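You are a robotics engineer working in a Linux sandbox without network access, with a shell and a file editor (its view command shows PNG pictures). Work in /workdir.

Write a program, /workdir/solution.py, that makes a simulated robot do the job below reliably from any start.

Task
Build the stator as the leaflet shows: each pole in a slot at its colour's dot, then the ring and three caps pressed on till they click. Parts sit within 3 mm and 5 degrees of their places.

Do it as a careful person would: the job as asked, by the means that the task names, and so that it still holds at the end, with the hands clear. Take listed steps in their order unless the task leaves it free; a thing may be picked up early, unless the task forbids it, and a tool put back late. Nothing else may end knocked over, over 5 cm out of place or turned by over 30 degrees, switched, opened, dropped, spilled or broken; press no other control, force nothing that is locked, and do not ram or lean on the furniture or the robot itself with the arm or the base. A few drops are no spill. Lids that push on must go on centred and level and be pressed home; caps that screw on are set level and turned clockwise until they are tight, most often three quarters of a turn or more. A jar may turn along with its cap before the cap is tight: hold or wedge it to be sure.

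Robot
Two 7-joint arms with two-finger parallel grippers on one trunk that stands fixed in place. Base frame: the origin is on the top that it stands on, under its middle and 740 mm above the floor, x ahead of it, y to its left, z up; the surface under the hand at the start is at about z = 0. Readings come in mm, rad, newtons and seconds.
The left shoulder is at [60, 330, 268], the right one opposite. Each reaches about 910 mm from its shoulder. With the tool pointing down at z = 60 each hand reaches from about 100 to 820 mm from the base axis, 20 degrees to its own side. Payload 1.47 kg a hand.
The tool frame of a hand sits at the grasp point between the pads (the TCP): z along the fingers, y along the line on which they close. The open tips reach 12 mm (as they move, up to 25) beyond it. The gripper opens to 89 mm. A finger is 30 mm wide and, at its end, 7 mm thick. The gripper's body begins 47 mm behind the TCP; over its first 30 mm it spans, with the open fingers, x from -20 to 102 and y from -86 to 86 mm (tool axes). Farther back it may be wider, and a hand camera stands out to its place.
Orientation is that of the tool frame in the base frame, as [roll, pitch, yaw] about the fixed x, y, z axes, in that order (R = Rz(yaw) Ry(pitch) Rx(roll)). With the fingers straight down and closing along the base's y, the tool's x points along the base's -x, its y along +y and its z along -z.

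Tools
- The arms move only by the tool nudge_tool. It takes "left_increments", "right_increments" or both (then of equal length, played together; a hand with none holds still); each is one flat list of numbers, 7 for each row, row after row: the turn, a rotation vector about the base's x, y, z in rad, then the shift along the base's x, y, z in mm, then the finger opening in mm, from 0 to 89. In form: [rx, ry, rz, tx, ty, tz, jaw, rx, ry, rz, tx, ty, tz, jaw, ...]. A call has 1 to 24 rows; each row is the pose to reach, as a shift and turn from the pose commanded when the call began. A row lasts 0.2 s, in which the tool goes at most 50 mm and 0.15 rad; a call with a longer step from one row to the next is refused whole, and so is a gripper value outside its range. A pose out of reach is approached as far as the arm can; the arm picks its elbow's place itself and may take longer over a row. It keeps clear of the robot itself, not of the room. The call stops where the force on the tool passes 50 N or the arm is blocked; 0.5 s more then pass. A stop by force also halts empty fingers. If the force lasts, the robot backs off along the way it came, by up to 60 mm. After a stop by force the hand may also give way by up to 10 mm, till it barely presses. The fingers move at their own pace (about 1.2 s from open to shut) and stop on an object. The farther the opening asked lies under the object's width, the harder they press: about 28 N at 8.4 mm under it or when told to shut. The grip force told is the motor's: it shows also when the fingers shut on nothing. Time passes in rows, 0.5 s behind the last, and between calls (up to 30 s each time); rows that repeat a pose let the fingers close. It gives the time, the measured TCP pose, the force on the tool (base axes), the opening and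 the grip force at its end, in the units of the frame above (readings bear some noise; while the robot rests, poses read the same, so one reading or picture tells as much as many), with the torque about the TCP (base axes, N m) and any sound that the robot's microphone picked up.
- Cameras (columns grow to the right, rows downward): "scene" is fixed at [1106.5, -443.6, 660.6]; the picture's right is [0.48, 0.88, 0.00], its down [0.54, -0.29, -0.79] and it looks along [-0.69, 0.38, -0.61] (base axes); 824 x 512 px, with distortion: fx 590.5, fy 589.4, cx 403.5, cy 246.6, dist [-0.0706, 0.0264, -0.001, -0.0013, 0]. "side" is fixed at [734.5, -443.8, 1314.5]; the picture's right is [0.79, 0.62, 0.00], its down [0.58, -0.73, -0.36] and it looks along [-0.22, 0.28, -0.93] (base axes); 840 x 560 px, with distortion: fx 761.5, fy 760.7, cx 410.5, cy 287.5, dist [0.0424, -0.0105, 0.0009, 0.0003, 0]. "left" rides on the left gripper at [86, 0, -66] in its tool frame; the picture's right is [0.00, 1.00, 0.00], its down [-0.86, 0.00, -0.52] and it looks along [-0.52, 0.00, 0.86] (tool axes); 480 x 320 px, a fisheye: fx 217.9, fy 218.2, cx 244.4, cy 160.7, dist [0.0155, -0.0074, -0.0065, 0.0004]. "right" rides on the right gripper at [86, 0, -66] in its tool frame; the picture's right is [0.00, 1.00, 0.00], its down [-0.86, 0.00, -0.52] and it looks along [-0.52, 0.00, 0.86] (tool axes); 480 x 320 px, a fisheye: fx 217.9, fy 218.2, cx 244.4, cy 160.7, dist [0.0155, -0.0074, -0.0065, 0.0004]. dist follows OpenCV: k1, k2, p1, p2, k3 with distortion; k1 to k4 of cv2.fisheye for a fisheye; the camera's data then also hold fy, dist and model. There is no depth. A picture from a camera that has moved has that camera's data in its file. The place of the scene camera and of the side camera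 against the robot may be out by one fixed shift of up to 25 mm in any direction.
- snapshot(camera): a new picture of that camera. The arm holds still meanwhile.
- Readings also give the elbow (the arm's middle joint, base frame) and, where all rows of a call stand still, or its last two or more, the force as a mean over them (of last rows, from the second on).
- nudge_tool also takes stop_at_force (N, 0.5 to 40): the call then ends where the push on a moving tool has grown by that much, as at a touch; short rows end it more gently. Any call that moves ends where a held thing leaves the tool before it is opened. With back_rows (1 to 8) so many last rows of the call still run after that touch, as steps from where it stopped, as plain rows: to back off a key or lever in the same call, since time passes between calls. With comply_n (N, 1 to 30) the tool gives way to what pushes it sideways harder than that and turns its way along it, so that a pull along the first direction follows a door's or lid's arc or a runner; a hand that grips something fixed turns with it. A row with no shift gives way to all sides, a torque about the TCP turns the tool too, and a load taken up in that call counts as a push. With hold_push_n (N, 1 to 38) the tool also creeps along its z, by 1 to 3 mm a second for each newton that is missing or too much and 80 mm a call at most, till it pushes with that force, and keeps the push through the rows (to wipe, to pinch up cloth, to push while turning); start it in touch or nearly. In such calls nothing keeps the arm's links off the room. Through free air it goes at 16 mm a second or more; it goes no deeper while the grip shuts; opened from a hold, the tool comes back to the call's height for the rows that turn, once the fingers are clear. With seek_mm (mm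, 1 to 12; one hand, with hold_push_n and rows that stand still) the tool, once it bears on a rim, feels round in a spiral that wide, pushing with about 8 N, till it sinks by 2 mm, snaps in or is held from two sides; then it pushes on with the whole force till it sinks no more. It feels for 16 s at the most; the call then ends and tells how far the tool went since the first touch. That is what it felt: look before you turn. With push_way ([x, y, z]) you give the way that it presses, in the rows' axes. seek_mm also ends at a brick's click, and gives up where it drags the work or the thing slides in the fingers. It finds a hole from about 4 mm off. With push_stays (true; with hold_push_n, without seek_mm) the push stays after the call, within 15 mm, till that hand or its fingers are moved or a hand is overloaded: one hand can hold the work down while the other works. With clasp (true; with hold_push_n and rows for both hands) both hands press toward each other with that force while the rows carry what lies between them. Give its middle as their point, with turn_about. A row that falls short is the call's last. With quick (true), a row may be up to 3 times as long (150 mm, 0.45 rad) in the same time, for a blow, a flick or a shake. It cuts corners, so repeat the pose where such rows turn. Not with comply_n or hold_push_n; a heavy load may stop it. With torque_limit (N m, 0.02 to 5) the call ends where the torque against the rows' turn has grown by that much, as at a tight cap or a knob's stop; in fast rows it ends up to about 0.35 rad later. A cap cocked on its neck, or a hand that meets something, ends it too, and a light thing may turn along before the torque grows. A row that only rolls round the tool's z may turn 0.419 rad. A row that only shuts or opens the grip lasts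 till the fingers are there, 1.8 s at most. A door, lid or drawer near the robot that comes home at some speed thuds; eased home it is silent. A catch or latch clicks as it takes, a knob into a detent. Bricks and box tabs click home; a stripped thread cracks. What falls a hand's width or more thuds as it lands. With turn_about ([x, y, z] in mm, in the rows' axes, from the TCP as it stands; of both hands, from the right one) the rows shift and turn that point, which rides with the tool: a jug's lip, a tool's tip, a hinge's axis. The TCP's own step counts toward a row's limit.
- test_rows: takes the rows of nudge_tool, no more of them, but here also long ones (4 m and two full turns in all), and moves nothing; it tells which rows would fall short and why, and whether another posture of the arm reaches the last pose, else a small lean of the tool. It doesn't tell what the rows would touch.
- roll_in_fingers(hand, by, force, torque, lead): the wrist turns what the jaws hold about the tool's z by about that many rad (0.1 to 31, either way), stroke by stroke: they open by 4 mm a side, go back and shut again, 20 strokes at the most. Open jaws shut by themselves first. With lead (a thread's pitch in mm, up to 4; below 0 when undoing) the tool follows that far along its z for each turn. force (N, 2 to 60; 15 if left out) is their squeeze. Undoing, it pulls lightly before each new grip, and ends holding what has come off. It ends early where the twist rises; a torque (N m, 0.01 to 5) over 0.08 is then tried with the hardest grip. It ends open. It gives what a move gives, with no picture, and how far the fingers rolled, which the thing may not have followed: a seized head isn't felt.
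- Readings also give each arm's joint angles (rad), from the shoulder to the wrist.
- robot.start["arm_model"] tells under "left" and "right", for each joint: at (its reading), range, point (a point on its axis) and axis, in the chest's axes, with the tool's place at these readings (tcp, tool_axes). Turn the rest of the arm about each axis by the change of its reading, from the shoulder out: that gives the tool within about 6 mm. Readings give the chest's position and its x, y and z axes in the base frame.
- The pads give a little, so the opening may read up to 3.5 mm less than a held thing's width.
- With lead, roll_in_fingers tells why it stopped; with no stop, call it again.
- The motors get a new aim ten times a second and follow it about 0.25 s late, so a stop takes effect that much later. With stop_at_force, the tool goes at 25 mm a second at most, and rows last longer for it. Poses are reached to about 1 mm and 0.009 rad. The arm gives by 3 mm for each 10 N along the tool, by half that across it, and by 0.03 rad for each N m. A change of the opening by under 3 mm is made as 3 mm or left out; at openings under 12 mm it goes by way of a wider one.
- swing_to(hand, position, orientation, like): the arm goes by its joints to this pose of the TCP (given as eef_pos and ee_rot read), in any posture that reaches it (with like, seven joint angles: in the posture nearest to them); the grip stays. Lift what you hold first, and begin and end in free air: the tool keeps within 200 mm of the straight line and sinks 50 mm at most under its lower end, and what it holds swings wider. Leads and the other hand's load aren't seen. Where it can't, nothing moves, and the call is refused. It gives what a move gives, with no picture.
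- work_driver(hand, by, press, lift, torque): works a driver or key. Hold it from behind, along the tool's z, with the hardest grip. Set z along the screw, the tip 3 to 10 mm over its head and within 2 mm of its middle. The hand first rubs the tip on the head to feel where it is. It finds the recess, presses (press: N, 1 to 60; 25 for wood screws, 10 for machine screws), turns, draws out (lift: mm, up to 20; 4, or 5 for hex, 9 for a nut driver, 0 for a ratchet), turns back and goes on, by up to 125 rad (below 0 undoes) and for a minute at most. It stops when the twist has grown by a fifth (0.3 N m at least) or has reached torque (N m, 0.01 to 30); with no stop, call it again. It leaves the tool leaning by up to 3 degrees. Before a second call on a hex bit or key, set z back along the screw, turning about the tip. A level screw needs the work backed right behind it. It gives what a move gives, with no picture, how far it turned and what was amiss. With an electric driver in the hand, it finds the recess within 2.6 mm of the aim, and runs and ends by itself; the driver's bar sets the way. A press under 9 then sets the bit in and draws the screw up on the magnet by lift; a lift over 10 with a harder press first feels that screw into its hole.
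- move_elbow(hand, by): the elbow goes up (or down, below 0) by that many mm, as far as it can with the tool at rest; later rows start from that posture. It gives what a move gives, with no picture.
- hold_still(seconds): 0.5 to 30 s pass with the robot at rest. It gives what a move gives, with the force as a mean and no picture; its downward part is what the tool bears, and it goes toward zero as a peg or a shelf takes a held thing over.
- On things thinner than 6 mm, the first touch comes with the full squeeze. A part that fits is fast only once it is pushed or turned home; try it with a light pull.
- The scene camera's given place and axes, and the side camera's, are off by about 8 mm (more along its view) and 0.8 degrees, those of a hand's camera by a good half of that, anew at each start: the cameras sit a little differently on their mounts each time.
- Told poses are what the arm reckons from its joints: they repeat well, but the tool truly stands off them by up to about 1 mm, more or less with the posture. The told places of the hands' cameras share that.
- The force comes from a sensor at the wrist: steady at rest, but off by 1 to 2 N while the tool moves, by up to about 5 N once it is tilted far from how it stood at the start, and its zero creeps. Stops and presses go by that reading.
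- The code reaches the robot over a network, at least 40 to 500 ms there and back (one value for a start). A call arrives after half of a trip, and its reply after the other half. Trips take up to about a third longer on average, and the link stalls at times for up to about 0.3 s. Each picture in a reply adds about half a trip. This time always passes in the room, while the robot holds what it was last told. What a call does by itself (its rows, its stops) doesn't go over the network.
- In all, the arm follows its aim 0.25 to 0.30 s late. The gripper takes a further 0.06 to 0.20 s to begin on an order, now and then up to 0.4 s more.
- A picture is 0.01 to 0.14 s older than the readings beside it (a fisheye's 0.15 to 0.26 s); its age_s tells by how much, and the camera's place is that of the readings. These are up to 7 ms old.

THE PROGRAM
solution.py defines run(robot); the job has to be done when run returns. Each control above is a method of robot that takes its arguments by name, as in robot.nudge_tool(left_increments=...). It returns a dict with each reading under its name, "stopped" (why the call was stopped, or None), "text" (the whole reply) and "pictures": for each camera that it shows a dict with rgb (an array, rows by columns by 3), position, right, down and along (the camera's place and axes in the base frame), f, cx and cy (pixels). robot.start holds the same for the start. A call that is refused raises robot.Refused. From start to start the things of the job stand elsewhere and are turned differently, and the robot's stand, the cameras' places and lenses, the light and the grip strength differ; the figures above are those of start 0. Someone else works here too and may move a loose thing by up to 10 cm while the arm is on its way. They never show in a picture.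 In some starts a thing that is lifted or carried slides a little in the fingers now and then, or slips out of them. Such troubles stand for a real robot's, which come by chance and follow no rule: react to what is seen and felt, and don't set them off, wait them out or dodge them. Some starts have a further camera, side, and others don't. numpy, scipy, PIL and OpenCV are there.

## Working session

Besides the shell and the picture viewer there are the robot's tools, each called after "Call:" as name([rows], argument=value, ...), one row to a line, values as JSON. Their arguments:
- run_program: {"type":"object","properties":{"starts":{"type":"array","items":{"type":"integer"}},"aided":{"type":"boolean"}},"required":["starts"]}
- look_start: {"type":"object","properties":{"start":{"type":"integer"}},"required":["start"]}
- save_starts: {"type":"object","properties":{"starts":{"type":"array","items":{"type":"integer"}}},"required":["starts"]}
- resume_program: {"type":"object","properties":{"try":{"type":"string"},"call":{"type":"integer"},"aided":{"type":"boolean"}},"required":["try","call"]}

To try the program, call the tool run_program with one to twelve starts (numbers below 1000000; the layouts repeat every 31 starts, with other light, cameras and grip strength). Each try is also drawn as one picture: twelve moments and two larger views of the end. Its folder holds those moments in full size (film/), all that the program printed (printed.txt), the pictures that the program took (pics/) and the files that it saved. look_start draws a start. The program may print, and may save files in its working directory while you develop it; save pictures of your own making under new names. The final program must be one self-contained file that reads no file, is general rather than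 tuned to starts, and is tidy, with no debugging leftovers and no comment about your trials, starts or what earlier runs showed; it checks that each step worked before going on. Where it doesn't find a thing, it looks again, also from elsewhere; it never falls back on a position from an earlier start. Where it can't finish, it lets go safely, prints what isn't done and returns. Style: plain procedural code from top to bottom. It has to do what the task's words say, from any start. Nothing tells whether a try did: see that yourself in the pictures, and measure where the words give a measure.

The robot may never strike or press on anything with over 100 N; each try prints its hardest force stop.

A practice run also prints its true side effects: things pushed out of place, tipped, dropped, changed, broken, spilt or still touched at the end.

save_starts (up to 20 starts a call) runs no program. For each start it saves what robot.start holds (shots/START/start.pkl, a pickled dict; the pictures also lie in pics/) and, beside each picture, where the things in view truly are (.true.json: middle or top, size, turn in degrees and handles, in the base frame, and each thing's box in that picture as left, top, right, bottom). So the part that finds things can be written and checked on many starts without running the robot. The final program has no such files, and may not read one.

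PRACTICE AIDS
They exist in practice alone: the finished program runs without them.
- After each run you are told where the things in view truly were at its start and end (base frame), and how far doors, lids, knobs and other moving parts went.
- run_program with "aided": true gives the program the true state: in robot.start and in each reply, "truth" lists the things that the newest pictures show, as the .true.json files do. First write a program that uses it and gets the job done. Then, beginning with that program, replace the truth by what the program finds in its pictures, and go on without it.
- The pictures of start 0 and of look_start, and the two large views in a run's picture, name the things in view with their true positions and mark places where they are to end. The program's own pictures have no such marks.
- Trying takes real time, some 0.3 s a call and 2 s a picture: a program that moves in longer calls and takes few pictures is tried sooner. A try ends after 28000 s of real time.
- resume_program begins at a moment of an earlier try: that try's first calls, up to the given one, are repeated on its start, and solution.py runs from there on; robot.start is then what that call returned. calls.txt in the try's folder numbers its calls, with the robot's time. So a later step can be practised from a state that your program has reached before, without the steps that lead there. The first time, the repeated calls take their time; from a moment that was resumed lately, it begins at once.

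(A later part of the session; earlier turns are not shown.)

```bash
cd /workdir; cat src/10_head.py src/25_parts.py src/80_handling.py
```

```text
"""Builds the stator: nine poles into their slots, then the ring, then three caps.

Lengths are in mm, angles in rad, forces in N; poses are given in the base frame.
"""
from types import SimpleNamespace

import cv2
import numpy as np
from scipy.optimize import least_squares
from scipy.spatial.transform import Rotation

HANDS = ("left", "right")
UP = np.array([0.0, 0.0, 1.0])
TIME_LIMIT = 4500.0  # seconds after which no new attempt is begun

S = SimpleNamespace()  # what is known of the robot and the table; filled by run()


class Setback(Exception):
    """A step did not work out; the caller looks again and tries anew."""


# ---------------------------------------------------------------- geometry

def rot_z(a):
    c, s = np.cos(a), np.sin(a)
    o = np.zeros_like(c)
    return np.stack([c, -s, o, s, c, o, o, o, o + 1], -1).reshape(np.shape(a) + (3, 3))


def rot_y(a):
    c, s = np.cos(a), np.sin(a)
    o = np.zeros_like(c)
    return np.stack([c, o, s, o, o + 1, o, -s, o, c], -1).reshape(np.shape(a) + (3, 3))


def rot(vector):
    return Rotation.from_rotvec(vector).as_matrix()


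def rotvec(matrix):
    return Rotation.from_matrix(matrix).as_rotvec()


def wrap(a):
    return (a + np.pi) % (2 * np.pi) - np.pi


def norm(v):
    return np.linalg.norm(v, axis=-1)


def heading(a):
    return np.stack([np.cos(a), np.sin(a), np.zeros_like(a, float)], -1)


def azimuth(v):
    return np.arctan2(v[..., 1], v[..., 0])


def at_height(p, z):
    return np.array([p[0], p[1], z], float)


def pointing_down(yaw, tilt=0.0):
    """Tool axes with the camera's side towards `yaw`; a tilt above 0 raises that side."""
    return rot_z(yaw) @ np.diag([1.0, -1.0, -1.0]) @ rot_y(tilt)


# ---------------------------------------------------------------- the parts

COLOURS = ("red", "yellow", "blue")
MATERIALS = ("plastic", "steel", "coil", "black", "brass", "white", "hole")
PLATE_TOP, DOT_CIRCLE, DOT_RADIUS = 12.0, 67.0, 4.75
PLATE, HUB, SHAFT = (74.0, PLATE_TOP), (29.0, 42.0), (12.0, 64.0)  # radius and height
POLE_CIRCLE, POLE_SEAT, RING_SEAT, CAP_SEAT = 41.9, 31.0, 56.5, 69.5
STUD_CIRCLE, STUD_ANGLES = 19.1, np.radians([60, 180, 300])


def circle(radius, corners, x=0.0, y=0.0):
    return radius * heading(np.arange(corners) * 2 * np.pi / corners)[:, :2] + (x, y)


def wedge(x0, half0, x1, half1):
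    return np.array([(x0, -half0), (x1, -half1), (x1, half1), (x0, half0)], float)


def face(outline, z, material, facing=1):
    return [(np.c_[outline, np.full(len(outline), z)][::facing], material)]


def prism(outline, bottom, top, material, sides=None):
    walls = [(np.array([(*a, bottom), (*b, bottom), (*b, top), (*a, top)]), sides or material)
             for a, b in zip(outline, np.roll(outline, -1, 0))]
    return walls + face(outline, top, material) + face(outline, bottom, material, -1)


def make_shape(pieces, stack_axis, rests, mark):
    """A part of convex pieces that lie in a row along one axis. It can rest with any of `rests` pointing down."""
    faces = [item for piece in pieces for item in piece]
    corners = np.vstack([outline for outline, _ in faces])
    spans = [(min(o[:, stack_axis].min() for o, _ in piece), max(o[:, stack_axis].max() for o, _ in piece))
             for piece in pieces for _ in piece]
    # A mark is a face of the material `mark` that lies on an end face of its piece.
    marks, first = [], 1
    for piece in pieces:
        top = next(k for k, (outline, _) in enumerate(piece) if np.ptp(outline[:, 2]) == 0)
        marks += [(first + k, first + top + int(outline[0, 2] < 0)) for k, (outline, material) in enumerate(piece)
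                  if k > top + 1 and material == mark]
        first += len(piece)
    return SimpleNamespace(marks=marks, corners=corners, cuts=np.cumsum([0] + [len(outline) for outline, _ in faces]),
                           normals=np.array([np.cross(o[1] - o[0], o[2] - o[1]) for o, _ in faces]),
                           materials=np.array([-1] + [MATERIALS.index(material) for _, material in faces]),
                           stack_axis=stack_axis, spans=np.array(spans), radius=norm(corners).max(),
                           rests=np.array(rests, float) / norm(np.array(rests, float))[:, None])


# Each part's frame lies in its middle, z up as fitted. A pole's x points outwards, the ring's at its keyway.
PINS = ((7.2, 6.1), (7.2, -6.1))
BOBBIN = [prism(wedge(-10.85, 9.8, -8.7, 9.8), -19, 17.1, "plastic"),
          prism(wedge(-8.7, 8.8, 10.8, 12.8), -18.6, 17.1, "plastic", "coil")
          + face(circle(1.6, 6, *PINS[0]), 18, "steel") + face(circle(1.6, 6, *PINS[1]), 18, "steel"),
          prism(wedge(10.8, 14.7, 13.3, 14.7), -19, 17.1, "plastic")]
SHOE = np.array([(13.3, -17.5), (16, -18.5), (17.8, -9), (18.4, 0), (17.8, 9), (16, 18.5), (13.3, 17.5)])
POLE = make_shape(BOBBIN + [prism(wedge(-18.5, 5, -10.85, 2.5), -13, 11, "steel"), prism(SHOE, -13, 11, "steel")], 0,
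                  [(0, 0, -1), (0, 0, 1), (-0.29, 1, 0), (-0.29, -1, 0), (-1, 0, 0), (1, 0, 0)], None)
RING = make_shape([prism(circle(29.8, 24), -14, -12.5, "black") + face(circle(9.1, 16), -14, "hole", -1),
                   prism(circle(25.9, 24), -12.5, 3, "black") + face(circle(9.1, 16), 3, "hole")
                   + face(wedge(8, 3.4, 13, 3.4), 3, "hole") + face(wedge(15, 0.1, 24.1, 4.1), 3.9, "white")]
                  + [prism(circle(2.6, 8, *STUD_CIRCLE * heading(a)[:2]), 3, 12.5, "brass") for a in STUD_ANGLES], 2,
                  [(0, 0, -1), (0, 0, 1), (1, 0, 0.2)], "white")
CAP = make_shape([prism(circle(6.5, 16), -9, 9, "white") + face(circle(3.2, 10), -9, "hole", -1)], 2,
                 [(0, 0, -1), (0, 0, 1), (1, 0, 0)], "hole")
GIRTH, HALF_HEIGHT = {"cap": 7, "ring": 30}, {"cap": 9, "ring": 13}
NAMES = {"red": "red pole", "yellow": "yellow pole", "blue": "blue pole", "ring": "ring", "cap": "cap"}
SHAPES = {"red": POLE, "yellow": POLE, "blue": POLE, "ring": RING, "cap": CAP}


def resting(shape, down, xy, yaw):
    """Place and axes of a part that rests on the mat with its direction `down` pointing down."""
    axis = np.cross(down, -UP) + (1e-9, 0, 0)
    R = rot_z(yaw) @ rot(axis / norm(axis) * np.arccos(-down[2]))
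    return at_height(xy, (shape.corners @ down).max()), R


# ---------------------------------------------------------------- finding the loose parts

def note_parts(cam):
    """Brings the list of loose parts up to date with the picture, and gives what it shows."""
    spots, bare = spot_parts(cam), np.float32(mat_mask(cam.rgb) & cam.valid)
    patch = np.c_[np.vstack([circle(k / 4, 8 * k) for k in range(1, 5)]), np.zeros(80)][None]
    S.loose = [spot for spot in S.loose if norm(spot.p - cam.origin) > 450
               or look_up(cam, bare, spot.p + patch * (15 + 0.03 * spot.distance)).min() < 0.9]
    for spot in spots:
        known = min((other for other in S.loose if other.kind == spot.kind),
                    key=lambda other: norm(other.p - spot.p), default=None)
        if known is None or norm(known.p - spot.p) > 18 + 0.035 * max(spot.distance, known.distance):
            known = SimpleNamespace(**vars(spot), trust=0.0)
            S.loose.append(known)
        known.trust += min(1, 300 / spot.distance) * (1 if spot.plain else 0.1)
        if spot.distance < known.distance + 50:
            known.p, known.distance = spot.p, spot.distance
    return spots


def failures(kind, p, reach=30.0):
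    """How many attempts to take such a part from this place have come to nothing."""
    return sum(norm((p - place)[..., :2]) < reach for other, place in S.in_vain if other == kind)


def best_hint(kind, trust=0.0):
    return max((spot for spot in S.loose if spot.kind == kind and spot.trust > trust and failures(kind, spot.p) < 3),
               key=lambda spot: spot.trust, default=None)


def forget(kind, p, reach=30.0):
    S.loose = [spot for spot in S.loose if spot.kind != kind or norm((spot.p - p)[:2]) > reach]


def expect(kind, p):
    """Makes this place the first one to look at for such a part."""
    forget(kind, p)
    S.loose.append(SimpleNamespace(kind=kind, p=at_height(p, 15), distance=400.0, trust=100.0))


def search_table(kind):
    """Looks over the mat with the fixed cameras, then from one place after another, till such a part shows."""
    for name in S.fixed_cameras:
        note_parts(take_picture(name))
    places = [p for p in GRID[30::36, 18::36].reshape(-1, 3) if on_workplace(p) and on_grid(S.mat_depth, p) > 20 and 150 < norm(p) < 900]
    for p in sorted(places, key=lambda p: norm(p - S.centre) + 150 * S.random.random()):
        if best_hint(kind, 0.18):
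            return
        try:
            note_parts(look_at(p, height=230))
        except Setback as setback:
            print(f"No look from there: {setback}.")


def cylinder(kind, p):
    """An upright cylinder (x, y, radius, height) round an upright part with its middle at p."""
    return (*p[:2], GIRTH.get(kind, 19), p[2] + HALF_HEIGHT.get(kind, 18))


def obstacles(spots=(), part=None):
    """The stator and the loose parts other than this one."""
    return ([(*S.centre[:2], radius, height) for radius, height in (PLATE, HUB, SHAFT)]
            + [cylinder(kind, seat(kind, index)[0]) for kind, index in S.fitted]
            + [cylinder(spot.kind, at_height(spot.p, HALF_HEIGHT.get(spot.kind, 18))) for spot in spots
               if spot.distance < 400 and norm((spot.p - part.p)[:2]) > (40 if spot.kind == part.kind != "cap" else 12)])


def lies(part):
    return abs(part.R[2, 2]) < 0.7


def sight_part(kind, place, sides=()):
    """Looks at the place from close by and measures the nearest part of this kind; None if none shows."""
    forget(kind, place, 1.0)
    cam = look_at(place, sides=sides)
    spots = note_parts(cam)
    near = [spot.p for spot in spots if spot.kind == kind and norm(spot.p - place) < 130]
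    for p in sorted(near, key=lambda p: norm(p - place)) or [place]:
        part = match_part(cam, kind, p) if on_workplace(p) and failures(kind, p) < 3 else None
        if part and on_workplace(part.p) and not on_leaflet(cam, part.p):
            expect(kind, part.p)
            part.things = obstacles(spots, part)
            return part
        forget(kind, p)
    return None


def look_again(part):
    """A second measure of a part that lies on its side or was seen badly."""
    axis = azimuth(part.R[:, 2])
    try:  # which end of a lying part is which shows only from one of them
        again = sight_part(part.kind, part.p, (axis, axis + np.pi) if lies(part) else ())
    except Setback as setback:
        print(f"No second look: {setback}.")
        again = None
    return again if again and (lies(part) or doubt(again) < doubt(part)) else part


def find_part(kind):
    """A measured part of this kind on the mat, or None."""
    searches = 0
    for _ in range(12):
        if not best_hint(kind, 0.0 if searches else 0.6) and searches < 2:
            search_table(kind)
            searches += 1
        if not best_hint(kind):
            break
        part = sight_part(kind, best_hint(kind).p)
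        if part:
            return look_again(part) if lies(part) or part.misfit > 0.4 else part
    return None


# ---------------------------------------------------------------- gripping

def tool_for(hold, p, R):
    """The tool's pose when the part that it holds in this way has the pose p, R."""
    axes = R @ hold.R.T
    return p - axes @ hold.p, axes


def plan_grip(hand, part, R, middle, opening):
    """A grip with tool axes R that has the part's middle at this point of the tool frame."""
    hold = SimpleNamespace(kind=part.kind, p=np.array(middle, float), R=R.T @ part.R)
    q, cost = station(hand, *tool_for(hold, part.p, part.R), opening, part.things)
    return SimpleNamespace(hand=hand, hold=hold, opening=opening, q=q, cost=cost)


def seat(kind, index):
    """Middle and direction of a fitted part."""
    if kind in COLOURS:
        angle = slot_angles(S.yaw)[index]
        return S.centre + POLE_CIRCLE * heading(angle) + POLE_SEAT * UP, angle
    angle = slot_angles(S.yaw)[S.key]
    if kind == "ring":
        return S.centre + RING_SEAT * UP, angle
    angle += STUD_ANGLES[index]
    return S.centre + STUD_CIRCLE * heading(angle) + CAP_SEAT * UP, angle


def plan_fitting(part, places, known=None):
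    """The easiest way to take an upright part straight to one of the places, or None."""
    kind, known, best = part.kind, {} if known is None else known, None
    if kind in COLOURS:  # by the top of the bobbin's two flanges
        ways = [(side * np.pi / 2, (0, -1.15 * side, 37.5), 44, [side * np.pi / 2]) for side in (-1, 1)]
    elif kind == "ring":  # the finger tips must later pass beside its studs
        ways = [(turn, (0, 0, 17.3), 80, [turn]) for turn in np.radians(np.arange(0, 360, 60))]
    else:  # the fingers must pass between the other caps
        ways = [(turn, (0, 0, 21), 36, [0, np.pi]) for turn in np.radians(np.arange(0, 360, 45))]
    for hand in S.calibrated:
        for turn, middle, opening, fitting_turns in ways:
            grip = plan_grip(hand, part, pointing_down(azimuth(part.R[:, 0]) + turn), middle, opening)
            for index in places if grip.cost < EASY else []:
                for fitting_turn in fitting_turns:
                    if (hand, index, fitting_turn) not in known:
                        p, angle = seat(kind, index)
                        known[hand, index, fitting_turn] = station(hand, p + middle[2] * UP, pointing_down(angle + fitting_turn),
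                                                                   opening, start=grip.q)[1]
                    cost = grip.cost + known[hand, index, fitting_turn]
                    if cost < (best.cost if best else 2 * EASY):
                        best = SimpleNamespace(**{**vars(grip), "cost": cost}, index=index, turn=fitting_turn)
    return best


def shut_on_part(hand, giving_way=False):
    """Shuts the fingers; if asked, the hand gives way meanwhile, so as to centre itself on a part that is stuck."""
    opening = S.jaw[hand]
    if giving_way:
        S.jaw[hand] = 0.0
        move(hand, S.aim[hand][0], settle=14, comply_n=2)
        S.aim[hand] = tool_pose(hand)
    set_jaw(hand, 0)
    if width(hand) < 8:
        set_jaw(hand, opening)
        raise Setback("the fingers shut on nothing")


def pick_up(grip, part):
    """Goes down to the part, measuring it again on the way, and lifts it."""
    hand, hold = grip.hand, grip.hold
    set_jaw(hand, max(grip.opening, 60))
    travel(hand, grip.q)
    S.jaw[hand] = grip.opening
    for going_down, over in ((move, 45), (move_exactly, part.p[2] + tip_reach(grip.opening) - hold.p[2] + 8)):
        seen = match_part(take_picture(hand), part.kind, part.p, like=part.R)
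        if seen is None or norm(seen.p - part.p) > 12 or turn_between(part.kind, seen.R, part.R) > 1:
            raise Setback("the part is not as it was seen")
        part = seen
        p, R = tool_for(hold, part.p, part.R)
        going_down(hand, p + over * UP, R)
    aim = S.aim[hand][0] - (tool_pose(hand)[0][2] - p[2]) * UP
    if move(hand, aim, step=4, stop_at_force=5) and tool_pose(hand)[0][2] > p[2] + 2.5:
        raise Setback("the fingers met something on the way down")
    p, R = tool_pose(hand)
    shut_on_part(hand)
    # The pads centre the part between them; along them it stays where it was.
    middle = (part.p - p) @ R
    S.held[hand] = SimpleNamespace(kind=part.kind, p=np.array([middle[0], hold.p[1], middle[2]]), R=hold.R, width=width(hand))
    forget(part.kind, part.p)
    S.in_vain.pop()
    rise_to(hand, HOVER)


def free_places(things):
    """Open spots on the mat within easy reach, in no particular order."""
    points = GRID[::4, ::4].reshape(-1, 3)
    taken = np.array([thing[:2] for thing in things] + [spot.p[:2] for spot in S.loose])
    good = ((on_grid(S.mat_depth, points) > 45) & (norm(points[:, None, :2] - taken).min(1) > 75) & ~near_robot(points, 180)
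            & (norm(points - S.centre) > 150) & (norm(points - S.centre) < 420) & (points[:, 0] > 150))
    return S.random.permutation(points[good])


def plan_setting_down(hand, hold, tilt, places, things, start=None):
    """A pose in which the hand can leave the part on the mat, best one from which it can then be fitted."""
    shape, known, best = SHAPES[hold.kind], {}, SimpleNamespace(cost=np.inf)
    for count, spot in enumerate(free_places(things)[:250]):
        R = pointing_down(S.random.uniform(-np.pi, np.pi), tilt)
        axes = R @ hold.R
        p = at_height(spot, -(shape.corners @ axes[2]).min()) - R @ hold.p
        q, cost = station(hand, p, R, 70, things, start)
        if cost < best.cost:
            if axes[2, 2] > 0.8:
                left = SimpleNamespace(kind=hold.kind, things=things)
                left.p, left.R = resting(shape, -UP, spot, azimuth(axes[:, 0] + np.cross(axes[:, 1], UP)))
                after = plan_fitting(left, places, known)
                cost += after.cost if after else 3 * EASY + norm(spot - S.centre) / 30
            else:
                cost += norm(spot - (430, 0, 0)) / 30
            if cost < best.cost:
                best = SimpleNamespace(cost=cost, q=q, p=p, R=R, spot=spot)
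        if count > 30 and best.cost < EASY * (1 + count / 100):
            break
    return best


def set_down(hand, target):
    """Lowers the held part till it touches the mat, and lets go."""
    hold = S.held[hand]
    if not np.isfinite(target.cost):
        raise Setback("there is no free place for the part")
    travel(hand, target.q)
    move(hand, target.p + 14 * UP, target.R, stop_at_force=8)
    move(hand, target.p - 3 * UP, step=2, stop_at_force=2.5)
    S.held[hand] = None
    expect(hold.kind, target.spot)
    set_jaw(hand, hold.width + 24)
    rise_to(hand, HOVER)


def clear_hands(places):
    """Leaves both hands empty and above the table; what one still holds goes back on the mat."""
    for hand in HANDS:
        if not S.settled:
            rest()
        hold, (p, R) = S.held[hand], tool_pose(hand)
        if hold and (width(hand) < hold.width - 6 or S.jaw[hand] > 0):
            S.held[hand] = None
            expect(hold.kind, p + R @ hold.p)
            S.stator_looks = 3 * int(norm((p - S.centre)[:2]) < 200)
        rise_to(hand, HOVER)
        if S.held[hand]:
            set_down(hand, plan_setting_down(hand, hold, np.arcsin(R[2, 0]), places, obstacles()))


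def deepest_hold(part, R, tilts, opening):
    """Where in the tool frame the part's middle lies deepest between the pads with the fingers touching nothing."""
    shape, axes = SHAPES[part.kind], R.T @ part.R
    along, depth = np.reshape(np.meshgrid(np.arange(-12, 12.1), np.arange(-8, 12.1, 0.5)), (2, -1))
    middles = np.stack([along, 0 * along, tip_reach(0.85 * np.ptp(shape.corners @ axes[1])) - depth], 1)
    score = np.minimum(15 - abs(along), depth) + 0.3 * shape.radius - 3 - 0.02 * abs(along)
    for tilt, spare in zip(tilts, (1.2, 0.0)):
        height = -(shape.corners @ (pointing_down(0, tilt) @ axes)[2]).min()
        score[15 * abs(np.sin(tilt)) + along * np.sin(tilt) + depth * np.cos(tilt) > height - spare] = 0
    balls = np.array(finger_balls(opening))
    score[(distance_to(part.things, part.p + (balls[:, :3] - middles[:, None]) @ R.T) < balls[:, 3] + 1).any(1)] = 0
    return middles[np.argmax(score)], score.max()


def plan_moving(part, ways, places):
    """The best grip among the ways (the tool's yaw, its tilts at the start and the end) and where to set the part down."""
    grips, best = [], None
    for yaw, tilts in ways:
        R = pointing_down(yaw, tilts[0])
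        across = np.ptp(SHAPES[part.kind].corners @ part.R.T @ R[:, 1])
        askew = abs(np.sin(2 * (yaw - ways[0][0]))) * (part.kind in COLOURS or lies(part))
        for play in (24, 10):
            middle, depth = deepest_hold(part, R, tilts, min(across + play, 89))
            for hand in HANDS if depth > 1.5 else []:
                grip = plan_grip(hand, part, R, middle, min(across + play, 89))
                grip.tilt = tilts[1]
                grip.cost += (3 * tilts[0] ** 2 + 10 / depth + 30 / play + 4 * (hand not in S.calibrated) + 6 * askew
                              + 3 * (part.kind in COLOURS) * abs(grip.hold.R[1, 1]))
                grips.append(grip)
            if depth > 10 and min(grip.cost for grip in grips[-2:]) < EASY:
                break
    for grip in sorted(grips, key=lambda grip: grip.cost)[:4]:
        if grip.cost < 3 * EASY and (best is None or grip.cost + 1.5 * EASY < best[0]):
            target = plan_setting_down(grip.hand, grip.hold, grip.tilt, places, part.things, grip.q)
            if grip.cost + target.cost < (best[0] if best else np.inf):
                best = (grip.cost + target.cost, grip, target)
    return best and best[1:]


def rearrange(part, places):
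    """Moves a part that cannot be fitted from where it is to a better place, if it can with a quarter turn towards upright."""
    outwards = min((part.p - shoulder for shoulder in SHOULDER.values()), key=norm)
    first = azimuth(part.R[:, 2] if lies(part) else part.R[:, 0] if part.kind in COLOURS else outwards)
    yaws, plan = first + np.arange(24) * np.pi / 12, None
    if part.R[2, 2] < 0.7:
        # The end on the camera's side rises as the tilt grows.
        rising, sinking = (yaws[:1], yaws[12:13]) if lies(part) else [yaws[::6 if part.kind in COLOURS else 2]] * 2
        turns = [(-0.26, 0.96), (-0.14, 1.04)]
        plan = plan_moving(part, [(yaw, tilts) for yaw in rising for tilts in turns]
                           + [(yaw, tilts[::-1]) for yaw in sinking for tilts in turns], places)
    for some_yaws, tilts in ((yaws[::2], (0, 0.35, 0.6, 0.87, -0.3)), (yaws, (0.2, 0.75, 1.04, -0.5))):
        plan = plan or plan_moving(part, [(yaw, (tilt, tilt)) for yaw in some_yaws for tilt in tilts], places)
    if plan is None:
        raise Setback("no hand can take the part where it lies")
    pick_up(plan[0], part)
    set_down(plan[0].hand, plan[1])
```

```bash
cd /workdir; cat src/85_strays.py src/70_carrier.py; cat dev/exp17.py dev/exp18.py dev/sub.py dev/trace.py
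```

```text
# ---------------------------------------------------------------- parts that have fallen on the stator

def signs_of(cam, kind):
    """How much each pixel speaks for a part of this kind that does not belong to the stator."""
    rgb, mat = cv2.GaussianBlur(np.float32(cam.rgb), (0, 0), 0.6), mat_mask(cam.rgb)
    masks, light = colour_masks(rgb), rgb.mean(2) / np.median(rgb[mat].mean(1))
    plain = ~(mat | masks["red"] | masks["yellow"] | masks["blue"]) & cam.valid
    fitted = [(*cylinder(kind, seat(kind, index)[0]), seat(kind, index)[0][2] - HALF_HEIGHT.get(kind, 18))
              for other, index in S.fitted if other == kind]
    shaft, poles = (*S.centre[:2], SHAFT[0] + 2, SHAFT[1], HUB[1]), POLE_SEAT + 17
    tops = silhouettes(cam, [(*S.centre[:2], POLE_CIRCLE + 12, poles)])
    if kind == "ring":
        return (plain & (light < 0.75)) * np.where(silhouettes(cam, [(*S.centre[:2], *HUB, poles)]), 0.5, 1.0)
    if kind == "cap":
        weight = np.where(silhouettes(cam, [(*S.centre[:2], *PLATE)]) & ~tops, 0.1, 1.0)
        return (plain & (light > 1.3) & ~silhouettes(cam, fitted + [shaft])) * weight
    dots = [(*(S.centre + DOT_CIRCLE * heading(angle))[:2], DOT_RADIUS + 2.5, PLATE_TOP) for angle in slot_angles(S.yaw)]
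    return masks[kind] & cam.valid & ~silhouettes(cam, fitted + dots + [shaft] * (kind == "yellow"))


def find_stray(cams, kind):
    """The point over the carrier where the views agree best on such a part, and how strongly."""
    across = np.arange(-90, 91, 2.5)
    points = S.centre + np.stack(np.meshgrid(across, across, np.arange(15, 90, 4), indexing="ij"), -1).reshape(len(across) ** 2, -1, 3)
    votes = np.mean([np.sqrt(look_up(cam, cv2.GaussianBlur(np.float32(signs_of(cam, kind)), (0, 0), 0.4 * SHAPES[kind].radius), points))
                     for cam in cams], 0) * (norm((points - S.centre)[..., :2]) < 90) * 0.87 ** failures(kind, points, 15)
    return points.reshape(-1, 3)[np.argmax(votes)], votes.max()


def stator_heights(points):
    """Height of the stator's top at the points."""
    outlines = [np.c_[circle(radius, 24), np.full(24, top)] for radius, top in (PLATE, HUB, SHAFT)]
    for kind, index in S.fitted:
        p, angle = seat(kind, index)
        outlines += np.split(p - S.centre + SHAPES[kind].corners @ rot_z(angle).T, SHAPES[kind].cuts[1:-1])
    heights = np.zeros((401, 401), np.float32)
    for outline in sorted(outlines, key=lambda outline: outline[:, 2].max()):
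        cv2.fillConvexPoly(heights, np.int32(np.round(outline[:, :2])) + 200, float(outline[:, 2].max()))
    x, y, _ = np.moveaxis(np.int32(np.round(points - S.centre)) + 200, -1, 0)
    return cv2.dilate(heights, disc(1))[y, x]


def plan_pinch(kind, p):
    """A grip from above on a part at p that lies any way, as deep as the stator lets the fingers go and shut."""
    radius, narrowest, openings = {"cap": (8, 8, (40, 30)), "ring": (22, 44, (89, 78))}.get(kind, (18, 16, (68, 56, 46)))
    yaw, along = np.reshape(np.meshgrid(np.radians(np.arange(0, 360, 15)), np.arange(-26, 27, 2)), (2, -1))
    middles, options = p + along[:, None] * heading(yaw), []
    for opening in openings:
        swept = np.array([(x, side * y, 0) for x in np.linspace(-15.5, 15.5, 12) for side in (-1, 1)
                          for y in np.arange(narrowest / 2, opening / 2 + 10, 2)])
        tips = np.maximum(stator_heights(middles[:, None] + swept @ np.swapaxes(rot_z(yaw), 1, 2)).max(1) + 2, p[2] - 16)
        overlap = radius - np.hypot(np.maximum(abs(along) - 13, 0), np.maximum(tips - p[2] + 3, 0))
        cost = radius - overlap + abs(along) / 6 + (openings[0] - opening) / 4 + 4 * S.random.random(len(yaw))
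        options += [(cost[k], at_height(middles[k], tips[k] + 25), pointing_down(yaw[k]), opening) for k in np.argsort(cost)[:20]]
    grips = []
    for cost, place, R, opening in options:
        for hand in S.calibrated:
            q, reach = station(hand, place, R, opening)
            grips.append(SimpleNamespace(cost=cost + reach / 2, hand=hand, q=q, p=place, R=R, opening=opening))
    return min(grips, key=lambda grip: grip.cost)


def look_at_stator():
    """Pictures of the stator from all sides."""
    cams = []
    for yaw in np.radians(np.arange(0, 360, 90)) + S.random.random():
        try:
            cams.append(look_at(S.centre, S.calibrated, sides=(yaw,)))
        except Setback as setback:
            print(f"No look from that side: {setback}.")
            continue
        locate_carrier(cams[-1])
        note_parts(cams[-1])
    if len(cams) < 2:
        raise Setback("the stator cannot be seen")
    return cams


def look_for_stray(kind, sure):
    """The place of such a part on the stator, if any; `sure` if it is nowhere else."""
    cams = look_at_stator()
    p, votes = find_stray(cams, kind)
    if kind == "ring" and votes < 0.63:  # on the shaft it hardly stands out against the hub, which is black too
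        fits = [ring_on_shaft(cam) for cam in cams]
        return np.mean([fit.p for fit in fits], 0) if np.median([fit.misfit for fit in fits]) < 0.25 else None
    return p if votes > (0.15 if sure else 0.55 if kind == "cap" else 0.38) else None


def go_over_slot(kind, index):
    """Brings a hand over the slot, ready to close along it; gives the hand, its axes and its picture from there."""
    middle, angle = seat(kind, index)
    options = [(*station(hand, middle + 38 * UP, R, 48), hand, R)
               for hand in S.calibrated for R in (pointing_down(angle + side * np.pi / 2) for side in (-1, 1))]
    q, cost, hand, R = min(options, key=lambda option: option[1])
    if not np.isfinite(cost):
        raise Setback("no hand reaches the slot")
    set_jaw(hand, 60)
    travel(hand, q)
    move_exactly(hand, middle + 80 * UP, R, stop_at_force=4)
    cam = take_picture(hand)
    locate_carrier(cam)
    return hand, rot_z(seat(kind, index)[1] - angle) @ R, cam


def finish_fallen_pole(kind, index):
    """Presses home a pole that has fallen right into its slot, pins up; tells whether it had."""
    hand, _, cam = go_over_slot(kind, index)
    middle, angle = seat(kind, index)
    if wrong_end(close_up(cam, middle, POLE.radius + 5), middle, rot_z(angle)):
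        return False
    push_home(hand, middle - 2.5 * heading(angle) + 17.1 * UP, 0, (15, 28))
    return True


def take_off_stator(kind, p, places):
    """Pinches the part that lies at p on the stator and puts it on the mat."""
    grip = plan_pinch(kind, p)
    hand = grip.hand
    if not np.isfinite(grip.cost):
        raise Setback("no hand reaches the part on the stator")
    set_jaw(hand, grip.opening)
    travel(hand, grip.q)
    move_exactly(hand, at_height(grip.p, 125), grip.R)
    if move(hand, grip.p, step=4, stop_at_force=4):  # the tips will reach farther as they shut
        move(hand, S.aim[hand][0] + (26 - tip_reach(grip.opening)) * UP)
    shut_on_part(hand, giving_way=True)
    at, R = tool_pose(hand)
    S.held[hand] = SimpleNamespace(kind=kind, p=(p - at) @ R, R=R.T, width=width(hand))
    if move(hand, S.aim[hand][0] + 40 * UP, step=3, stop_at_force=5):
        S.held[hand] = None
        set_jaw(hand, grip.opening)
        raise Setback("the part on the stator does not come free")
    clear_hands(places)


def recover(kind, places):
    """Deals with a part that may have fallen on the stator; gives its place if it could be fitted where it fell."""
    sure, S.stator_looks = not S.stator_looks, (S.stator_looks - 1) % 4
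    if sure:  # what would not be taken from the mat gets another chance after this
        S.in_vain = [(other, place) for other, place in S.in_vain if not on_workplace(place)]
    p, slot = look_for_stray(kind, sure), None
    if p is not None:
        if kind in COLOURS and p[2] > 40 and failures(kind, p, 15) % 3 < 2:
            slot = next((index for index in places if norm((p - seat(kind, index)[0])[:2]) < 17), None)
        S.in_vain.append((kind, p))
        if slot is None or not finish_fallen_pole(kind, slot):
            slot = None
            take_off_stator(kind, p, places)
        S.in_vain = [(other, place) for other, place in S.in_vain if on_workplace(place)]
    S.stator_looks = 0
    return slot
# ---------------------------------------------------------------- the carrier

def carrier_candidates(cams):
    """Places that look like the carrier's round plate on the mat, the likeliest first."""
    radius = np.hypot(*np.mgrid[-20:21, -20:21]) * CELL
    total = np.zeros(GRID.shape[:2])
    for cam in cams:
        mat = mat_mask(cam.rgb)
        mat, other = np.moveaxis(look_up(cam, np.float32(np.dstack([mat, cam.valid & ~mat])), GRID + PLATE_TOP * UP), -1, 0)
        score = sum(cv2.filter2D(layer, -1, np.float32(area / area.sum()))
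                    for layer, area in ((other, radius < 68), (mat, abs(radius - 90) < 9)))
        total += np.maximum(score - 1.5, 0)
    total[near_robot(GRID, 130)] = 0
    places = []
    while total.max() > 0 and len(places) < 4:
        places.append(GRID.reshape(-1, 3)[np.argmax(total)])
        total[norm(GRID - places[-1]) < 100] = 0
    return places


def find_dots(cam, near, reach=190.0):
    """Middles and colours of the whole dots that show on the level of the carrier's plate."""
    step = 0.5 if reach < 150 else 0.8
    offsets = np.arange(-reach, reach, step)
    level = np.stack(np.meshgrid(near[0] + offsets, near[1] + offsets, [PLATE_TOP], indexing="ij"), -1)[:, :, 0]
    image = look_up(cam, cv2.GaussianBlur(np.float32(cam.rgb), (0, 0), 0.6), level)
    dots, half = [], int(7.5 / step)
    for colour, mask in colour_masks(image).items():
        _, _, stats, middles = cv2.connectedComponentsWithStats(cv2.morphologyEx(np.uint8(mask), cv2.MORPH_OPEN, disc(2)))
        for (column, row), size in zip(np.int32(np.round(middles[1:])), stats[1:, 4] * step ** 2):
            window = np.s_[max(row - half, 0):row + half + 1, max(column - half, 0):column + half + 1]
            if not 30 < size < 110 or image[window].shape[:2] != (2 * half + 1,) * 2:
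                continue
            patch, points = image[window], level[window]
            off = norm(points - level[row, column])
            # How much of each pixel is dot: its tint, measured against the grey round the dot.
            grey, inner = np.median(patch[abs(off - 6.2) < 0.5], 0), np.median(patch[off < 2.5], 0)
            tint = inner - grey * (inner @ grey) / (grey @ grey + 1e-6)
            share = np.clip(patch @ tint / (tint @ tint + 1e-6) * 2 - 0.5, 0, 1) * (off < 7)
            middle = np.tensordot(share, points, 2) / (share.sum() + 1e-6)
            spread = np.linalg.eigvalsh(np.cov(points[..., :2].reshape(-1, 2).T, aweights=share.ravel() + 1e-9))
            pixel = norm(middle - cam.origin) ** 2 / (cam.origin[2] - PLATE_TOP) / cam.focal[0]
            if abs(2 * np.sqrt(spread) - DOT_RADIUS).max() < 0.3 + 0.25 * pixel and np.ptp(2 * np.sqrt(spread)) < 0.15 + 0.25 * pixel:
                dots.append((middle, colour))
    return dots


def slot_angles(yaw):
    return yaw + np.arange(9) * 2 * np.pi / 9


def dots_on_circle(dots):
    """The carrier's middle and a turn that explain the most dots, with the (slot, dot) pairs explained."""
    middles = np.array([middle for middle, _ in dots])
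    best = (None, None, [])
    for a in middles:
        for b in middles:
            chord = norm(b - a)
            if 30 < chord < 125:
                centre = (a + b) / 2 + np.cross(UP, b - a) / chord * np.sqrt(DOT_CIRCLE ** 2 - chord ** 2 / 4)
                misses = norm(middles[:, None] - centre - DOT_CIRCLE * heading(slot_angles(azimuth(a - centre))))
                pairs = [(np.argmin(miss), dot) for miss, dot in zip(misses, dots) if miss.min() < 5]
                if len(pairs) > len(best[2]):
                    best = (centre, azimuth(a - centre), pairs)
    return best


def sight_carrier(cam, reach):
    """The slots whose dots show in the picture and the dots' pixels; notes the carrier's rough pose."""
    dots = find_dots(cam, S.centre, reach)
    centre, yaw, pairs = dots_on_circle(dots) if len(dots) > 1 else (None, None, [])
    if len(pairs) < 3:
        # Two dots will do where they lie as expected.
        centre, yaw = at_height(S.centre, PLATE_TOP), S.yaw
        pairs = [(slot, dot) for slot, angle in enumerate(slot_angles(yaw)) for dot in dots
                 if norm(centre + DOT_CIRCLE * heading(angle) - dot[0]) < 4]
        if len(pairs) < 2 or not S.calibrated:
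            return None
    slots = np.array([slot for slot, _ in pairs])
    colours = np.array([COLOURS.index(colour) for _, (_, colour) in pairs])
    # The numbering that goes with the colours seen so far and turns the carrier least.
    unlike = S.dot_colours < S.dot_colours.max(1, keepdims=True)
    first = np.argmin([unlike[(slots - k) % 9, colours].sum() + abs(wrap(angle - S.yaw)) / 10
                       for k, angle in enumerate(slot_angles(yaw))])
    S.centre, S.yaw, slots = at_height(centre, 0), wrap(slot_angles(yaw)[first]), (slots - first) % 9
    S.dot_colours[slots, colours] += 1
    return slots, project(cam, np.array([middle for _, (middle, _) in pairs]))


def dot_misses(cam, sighting, pose):
    slots, pixels = sighting
    return (project(cam, at_height(pose, PLATE_TOP) + DOT_CIRCLE * heading(slot_angles(pose[2])[slots])) - pixels).ravel() / 0.3


def locate_carrier(cam):
    """Measures the carrier's place and turn from its dots; tells whether they showed."""
    sighting = sight_carrier(cam, 100) or sight_carrier(cam, 220)
    if sighting:
        pose = least_squares(lambda x: dot_misses(cam, sighting, x), [*S.centre[:2], S.yaw], loss="soft_l1").x
        S.centre, S.yaw = at_height(pose, 0), pose[2]
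    return bool(sighting)


# How far the tool stands past the spot towards its camera's side, and its tilt; the best views come first.
VIEWS, SIDE_VIEWS = ((0, 0), (60, 0), (-90, 0.7), (130, 0), (220, 0)), ((50, 0), (20, 0), (100, 0))


def viewpoint(hands, spot, height, sides):
    """A hand and a posture for looking down at the spot, from one of the sides if any are given."""
    options = []
    for hand in hands:
        for yaw in sides or np.radians(np.arange(0, 360, 40)) + S.random.random():
            for rank, (offset, tilt) in enumerate(SIDE_VIEWS if sides else VIEWS):
                q, cost = station(hand, at_height(spot + offset * heading(yaw), height), pointing_down(yaw, tilt), 89)
                options.append((cost + 5 * rank + 2 * S.random.random() + 5 * (hand not in S.calibrated), hand, q))
                if np.isfinite(cost):
                    break
    cost, hand, q = min(options, key=lambda option: option[0])
    if not np.isfinite(cost):
        raise Setback("no hand gets a view of the place")
    return hand, q


def look_at(spot, hands=HANDS, height=HOVER, sides=()):
    hand, q = viewpoint(hands, spot, height, sides)
    if S.jaw[hand] < 60:
        set_jaw(hand, 70)
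    travel(hand, q)
    return take_picture(hand)


def calibrate(hand):
    """Finds how the hand's camera sits on its mount, from the dots as seen while the hand rolls and shifts."""
    cams = [look_at(S.centre, [hand], 190)]
    home, (p, R) = joints(hand), S.aim[hand]
    for shift in ((45, 0, 0), (-25, 40, -45), (-25, -40, 0)):
        q = postures(hand, p + shift, R)
        if len(q) and norm(q - home).min() < 0.6 and is_clear(hand, q[np.argmin(norm(q - home))]):
            move(hand, p + shift)
            cams.append(take_picture(hand))
    move(hand, p)
    for q7 in np.sign(home[6]) * np.array([2.4, 0.8, -0.8, -2.4]):
        q = np.r_[joints(hand)[:6], q7]
        if is_clear(hand, steps_between(joints(hand), q)):
            swing(hand, q)
            cams.append(take_picture(hand))
    views = [(cam, sighting) for cam in cams for sighting in [sight_carrier(cam, 140)] if sighting]
    if len(views) < 4:
        raise Setback("the carrier's dots do not show")

    def misses(x):
        return np.concatenate([dot_misses(remounted(cam, x[:6]), sighting, x[6:]) for cam, sighting in views]
                              + [x[:6] / (5, 5, 5, 0.01, 0.01, 0.01)])

    result = least_squares(misses, np.r_[np.zeros(6), S.centre[:2], S.yaw], loss="soft_l1")
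    if np.percentile(abs(result.fun), 80) > 2:
        raise Setback("the views of the carrier do not agree")
    S.mount[hand], S.centre, S.yaw = result.x[:6], at_height(result.x[6:], 0), result.x[8]
    return [remounted(cam, result.x[:6]) for cam, _ in views]


def key_scores(cam):
    """For each slot, how much the side of the shaft that faces it looks like the brass key."""
    brass = np.float32(colour_masks(cv2.GaussianBlur(np.float32(cam.rgb), (0, 0), 0.6))["yellow"])
    points = np.array([(r, side, z) for r in (9.5, 11) for side in (-1.5, 0, 1.5) for z in (52, 57, 62)])
    return look_up(cam, brass, S.centre + points @ np.swapaxes(rot_z(slot_angles(S.yaw)), 1, 2)).mean(1)

TIME_LIMIT = 1600
def pole_errs():
    T = S.truth; c = [t for t in T if 'carrier' in t['name']][0]; out = {}
    for i in range(9):
        for t in T:
            if 'pole' in t['name'] and norm(seat('red', i)[0] - t['centre']) < 5: out[i] = (t['yaw'] - c['yaw'] - 30 + 20) % 40 - 20
    return out
_psw = poles_sit_well
DONE = []
def poles_sit_well():
    if not DONE:
        DONE.append(1)
        for (kind, index), a in zip(S.fitted[1::3], (0.11, -0.11, 0.09)):
            hand, R, _ = go_over_slot(kind, index)
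            middle, angle = seat(kind, index)
            set_jaw(hand, 32)
            move_exactly(hand, middle + 1.15 * heading(angle) + 50 * UP, R, stop_at_force=6)
            move(hand, S.aim[hand][0] - 12 * UP, step=2, stop_at_force=3)
            set_jaw(hand, 16)
            move(hand, S.aim[hand][0] + 17 * a * heading(angle + np.pi / 2), rot_z(a) @ R, settle=4)
            set_jaw(hand, 29); rise_to(hand, HOVER); take_picture(hand)
            say('INJECT', index, a, pole_errs())
    r = _psw(); say('CHECK', r, pole_errs()); return r
traced('straighten_pole', lambda r, k, i: f'{i} {[take_picture(h) for h in HANDS] and pole_errs()}')
traced('set_jaw', lambda r, h, o: f'{o} {width(h)} {tool_pose(h)[0]} {S.reply[h + "_contact_force"]}' if DONE and o == 16 else '')

def load_state(run, n):
    d, kind, left = pickle.loads(pickle.load(open(f'/workdir/runs/{run}/states.pkl', 'rb'))[n])
    vars(S).update(d)
def begin(robot, run, n):
    load_state(run, n); S.robot, S.reply = robot, robot.start
    S.failed = {h: [] for h in HANDS}; S.in_vain = []
    S.aim, S.settled = {h: tool_pose(h) for h in HANDS}, False
    S.jaw = {h: float(round(width(h))) if width(h) > 5 else 0.0 for h in HANDS}; S.stator_looks = 0
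def _run(robot):
    begin(robot, '038_start1022', 427)
    for index in (S.key, (S.key + 1) % 9, (S.key + 4) % 9):
        hand, R, _ = go_over_slot('red', index)
        middle, angle = seat('red', index)
        set_jaw(hand, 42)
        for lateral, r_in in [(0, r) for r in (25, 26, 27, 28, 29, 24, 23, 22, 21, 20)] + [(2, 25), (2, 26), (2, 27), (-2, 25), (-2, 26), (-2, 27)]:
            p = middle + (r_in + 21 - 41.9) * heading(angle) + lateral * heading(angle + np.pi / 2)
            move_exactly(hand, p + 52 * UP, R, stop_at_force=6)
            f0 = np.array(S.reply[hand + '_contact_force'])
            t = move(hand, S.aim[hand][0] - 14 * UP, step=2, stop_at_force=3)
            say('PROBE', hand, index == S.key, r_in, lateral, t, ((tool_pose(hand)[0] - S.centre) @ rot_z(angle)).round(1), ((S.reply[hand + '_contact_force'] - f0) @ rot_z(angle)).round(1), S.reply[hand + '_torque'])
            move(hand, at_height(S.aim[hand][0], 88))
        rise_to(hand, HOVER); locate_carrier(take_picture(hand))
def _f(f): return '/workdir/src/'+f if '/' not in f else f
def sub(f,a,b):
    f=_f(f);s=open(f).read();assert s.count(a)>=1,(f,a);open(f,'w').write(s.replace(a,b))
def swap(f,a,b,new):
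    f=_f(f);s=open(f).read();i=s.index(a);j=s.index(b,i+1) if b else len(s);open(f,'w').write(s[:i]+new+s[j:])


# ---- development tracing
import pickle, time, zlib
np.set_printoptions(precision=1, suppress=True, linewidth=200)
LOG, OUT, CALLS = [], [], []
class Spy:
    def __init__(s, r): s.r, s.n, s.start, s.Refused = r, 0, r.start, r.Refused
    def __getattr__(s, name):
        def call(**k):
            s.n += 1
            try: r = getattr(s.r, name)(**k)
            except s.r.Refused as e:
                s.n -= 1; say('REFUSED', name, e, np.round(k.get('like', 0), 2).tolist(), {h: joints(h).round(2).tolist() for h in HANDS}); raise
            if name == 'snapshot':
                pic = dict(r['pictures'][k['camera']]); pic['rgb'] = cv2.imencode('.png', pic['rgb'])[1]
                LOG.append(dict(n=s.n, cam=k['camera'], pic=pic, truth=r.get('truth'), mount=dict(S.mount), st={a: b for a, b in S.reply.items() if a not in ('pictures', 'truth')}))
                S.truth = r.get('truth') or []
            else:
                extra = [l for l in r['text'].split('\n') if l and not l.startswith(('left_', 'right_', 'chest', 'clock', 'right joints', 'left joints', 'stopped', 'stops so'))]
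                h = k.get('hand') or ('left' if 'left_increments' in k else 'right')
                CALLS.append((s.n, name, k, S.aim.copy(), {a: b for a, b in r.items() if a not in ('pictures', 'truth', 'text')}))
                if extra or k.get('hold_push_n', 0) > 2 or r['stopped'] and 'as much as' not in r['stopped']:
                    say('   .', name[:5], {a: b for a, b in k.items() if a in ('stop_at_force', 'hold_push_n', 'seek_mm')}, np.array(r[h + '_eef_pos']), r[h + '_contact_force'], r[h + '_width'], r['clock'], (r['stopped'] or '')[14:].split(':', 1)[-1][:25], [x.replace('tool went since the first touch', '') for x in extra])
            return r
        return call
def say(*a): OUT.append(f'{S.robot.n:4d} ' + ' '.join(map(str, a)))
def print(*a): say('PRINT', *a)
def short(t): return f"{t['name'][:4]}{[round(x) for x in t['centre']]}y{t['yaw']:.0f}t{t['tilt']}"
def nearest(p, word=''):
    ts = [t for t in getattr(S, 'truth', []) if word in t['name']]
    return short(min(ts, key=lambda t: norm(np.array(t['centre'][:2]) - p[:2]))) if ts else ''
def traced(name, after=None, before=None):
    f = globals()[name]
    def g(*a, **k):
        if before: say(name, before(*a, **k))
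        r = f(*a, **k)
        if after: say(name, '->', after(r, *a, **k))
        return r
    globals()[name] = g
traced('match_part', lambda r, cam, kind, spot, **k: (f'{kind} {r.p} y{np.degrees(azimuth(r.R[:, 0])):.1f} up{r.R[2, 2]:.1f} mis{r.misfit:.2f} mk{r.marked:.1f} li{r.likeness:.2f}' if r else f'{kind} NONE at {spot}') + ' ' + nearest(spot))
traced('locate_carrier', lambda r, cam: f'{r} {S.centre[:2].round(2).tolist()} {np.degrees(S.yaw):.2f} ' + nearest(S.centre, 'carrier'))
traced('calibrate', lambda r, hand: f'{hand} {len(r)} {S.mount[hand][:3]} {S.mount[hand][3:] * 1000} {S.centre} {np.degrees(S.yaw):.1f} ' + nearest(S.centre, 'carrier'))
traced('survey', lambda r: f'key {S.key} {np.degrees(slot_angles(S.yaw)[S.key]):.0f} colours {np.argmax(S.dot_colours, 1)} {S.dot_colours.max(1).min()} leaflet {S.leaflet[0]} loose {[(s.kind[:2], int(s.trust)) for s in S.loose]}')
traced('plan_fitting') if 0 else None
traced('pick_up', lambda r, grip, part: f'held {S.held[grip.hand].p} w{S.held[grip.hand].width} clock {S.reply["clock"]}', lambda grip, part: f'{grip.hand} cost {grip.cost:.1f} index {getattr(grip, "index", None)} tilt {np.degrees(np.arcsin((part.R @ grip.hold.R.T)[2, 0])):.0f}>{np.degrees(getattr(grip, "tilt", 0)):.0f} {grip.hold.p}')
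traced('set_down', None, lambda hand, t: f'{hand} {t.spot} cost {t.cost:.1f}')
traced('find_stray', lambda r, cams, kind: f'{kind} {r[0]} votes {r[1]:.2f} views {len(cams)} ' + nearest(r[0], {'ring': 'ring', 'cap': 'cap'}.get(kind, kind)))
traced('plan_pinch', lambda r, kind, p: f'{r.hand} cost {r.cost:.1f} {r.p} open {r.opening}')
traced('press', lambda r, hand, force, **k: f'clicks {S.clicks}', lambda hand, force, **k: f'{force} {k} from {tool_pose(hand)[0]}') if 0 else None
traced('set_jaw', lambda r, h, o: f'{o} {width(h)} {tool_pose(h)[0]} {S.reply[h + "_contact_force"]}') if globals().get('JAW') else None
traced('finish_fallen_pole', lambda r, kind, index: str(r) + nearest(seat(kind, index)[0], kind), lambda kind, index: index)
traced('search_table', None, lambda kind: kind)
traced('install', lambda r, kind, places: f'==== {kind} {r} clock {S.reply["clock"]} cpu {time.process_time():.0f}')
traced('ring_on_shaft', lambda r, cam: f'{np.degrees(wrap(azimuth(r.R[:, 0]) - seat("ring", 0)[1])):.1f} mis{r.misfit:.2f} {r.p} ' + nearest(S.centre, 'ring'))
STATES = {}
_install = install
def install(kind, places):
    STATES[S.robot.n] = pickle.dumps(({a: b for a, b in vars(S).items() if a not in ('robot', 'reply')}, kind, places))
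    return _install(kind, places)
_run = run
def run(robot):
    import builtins, traceback
    t0 = time.process_time()
    try: _run(Spy(robot))
    except Exception: OUT.append(traceback.format_exc())
    finally:
        pickle.dump(STATES, open('states.pkl', 'wb')); pickle.dump(LOG, open('log.pkl', 'wb')); pickle.dump(CALLS, open('calls.pkl', 'wb')); open('trace.txt', 'w').write('\n'.join(OUT) + '\n')
        builtins.print(f'calls {S.robot.n} pics {len(LOG)} cpu {time.process_time() - t0:.0f}', sum('PRINT' in l for l in OUT), 'prints;', OUT[-1][-100:])
```

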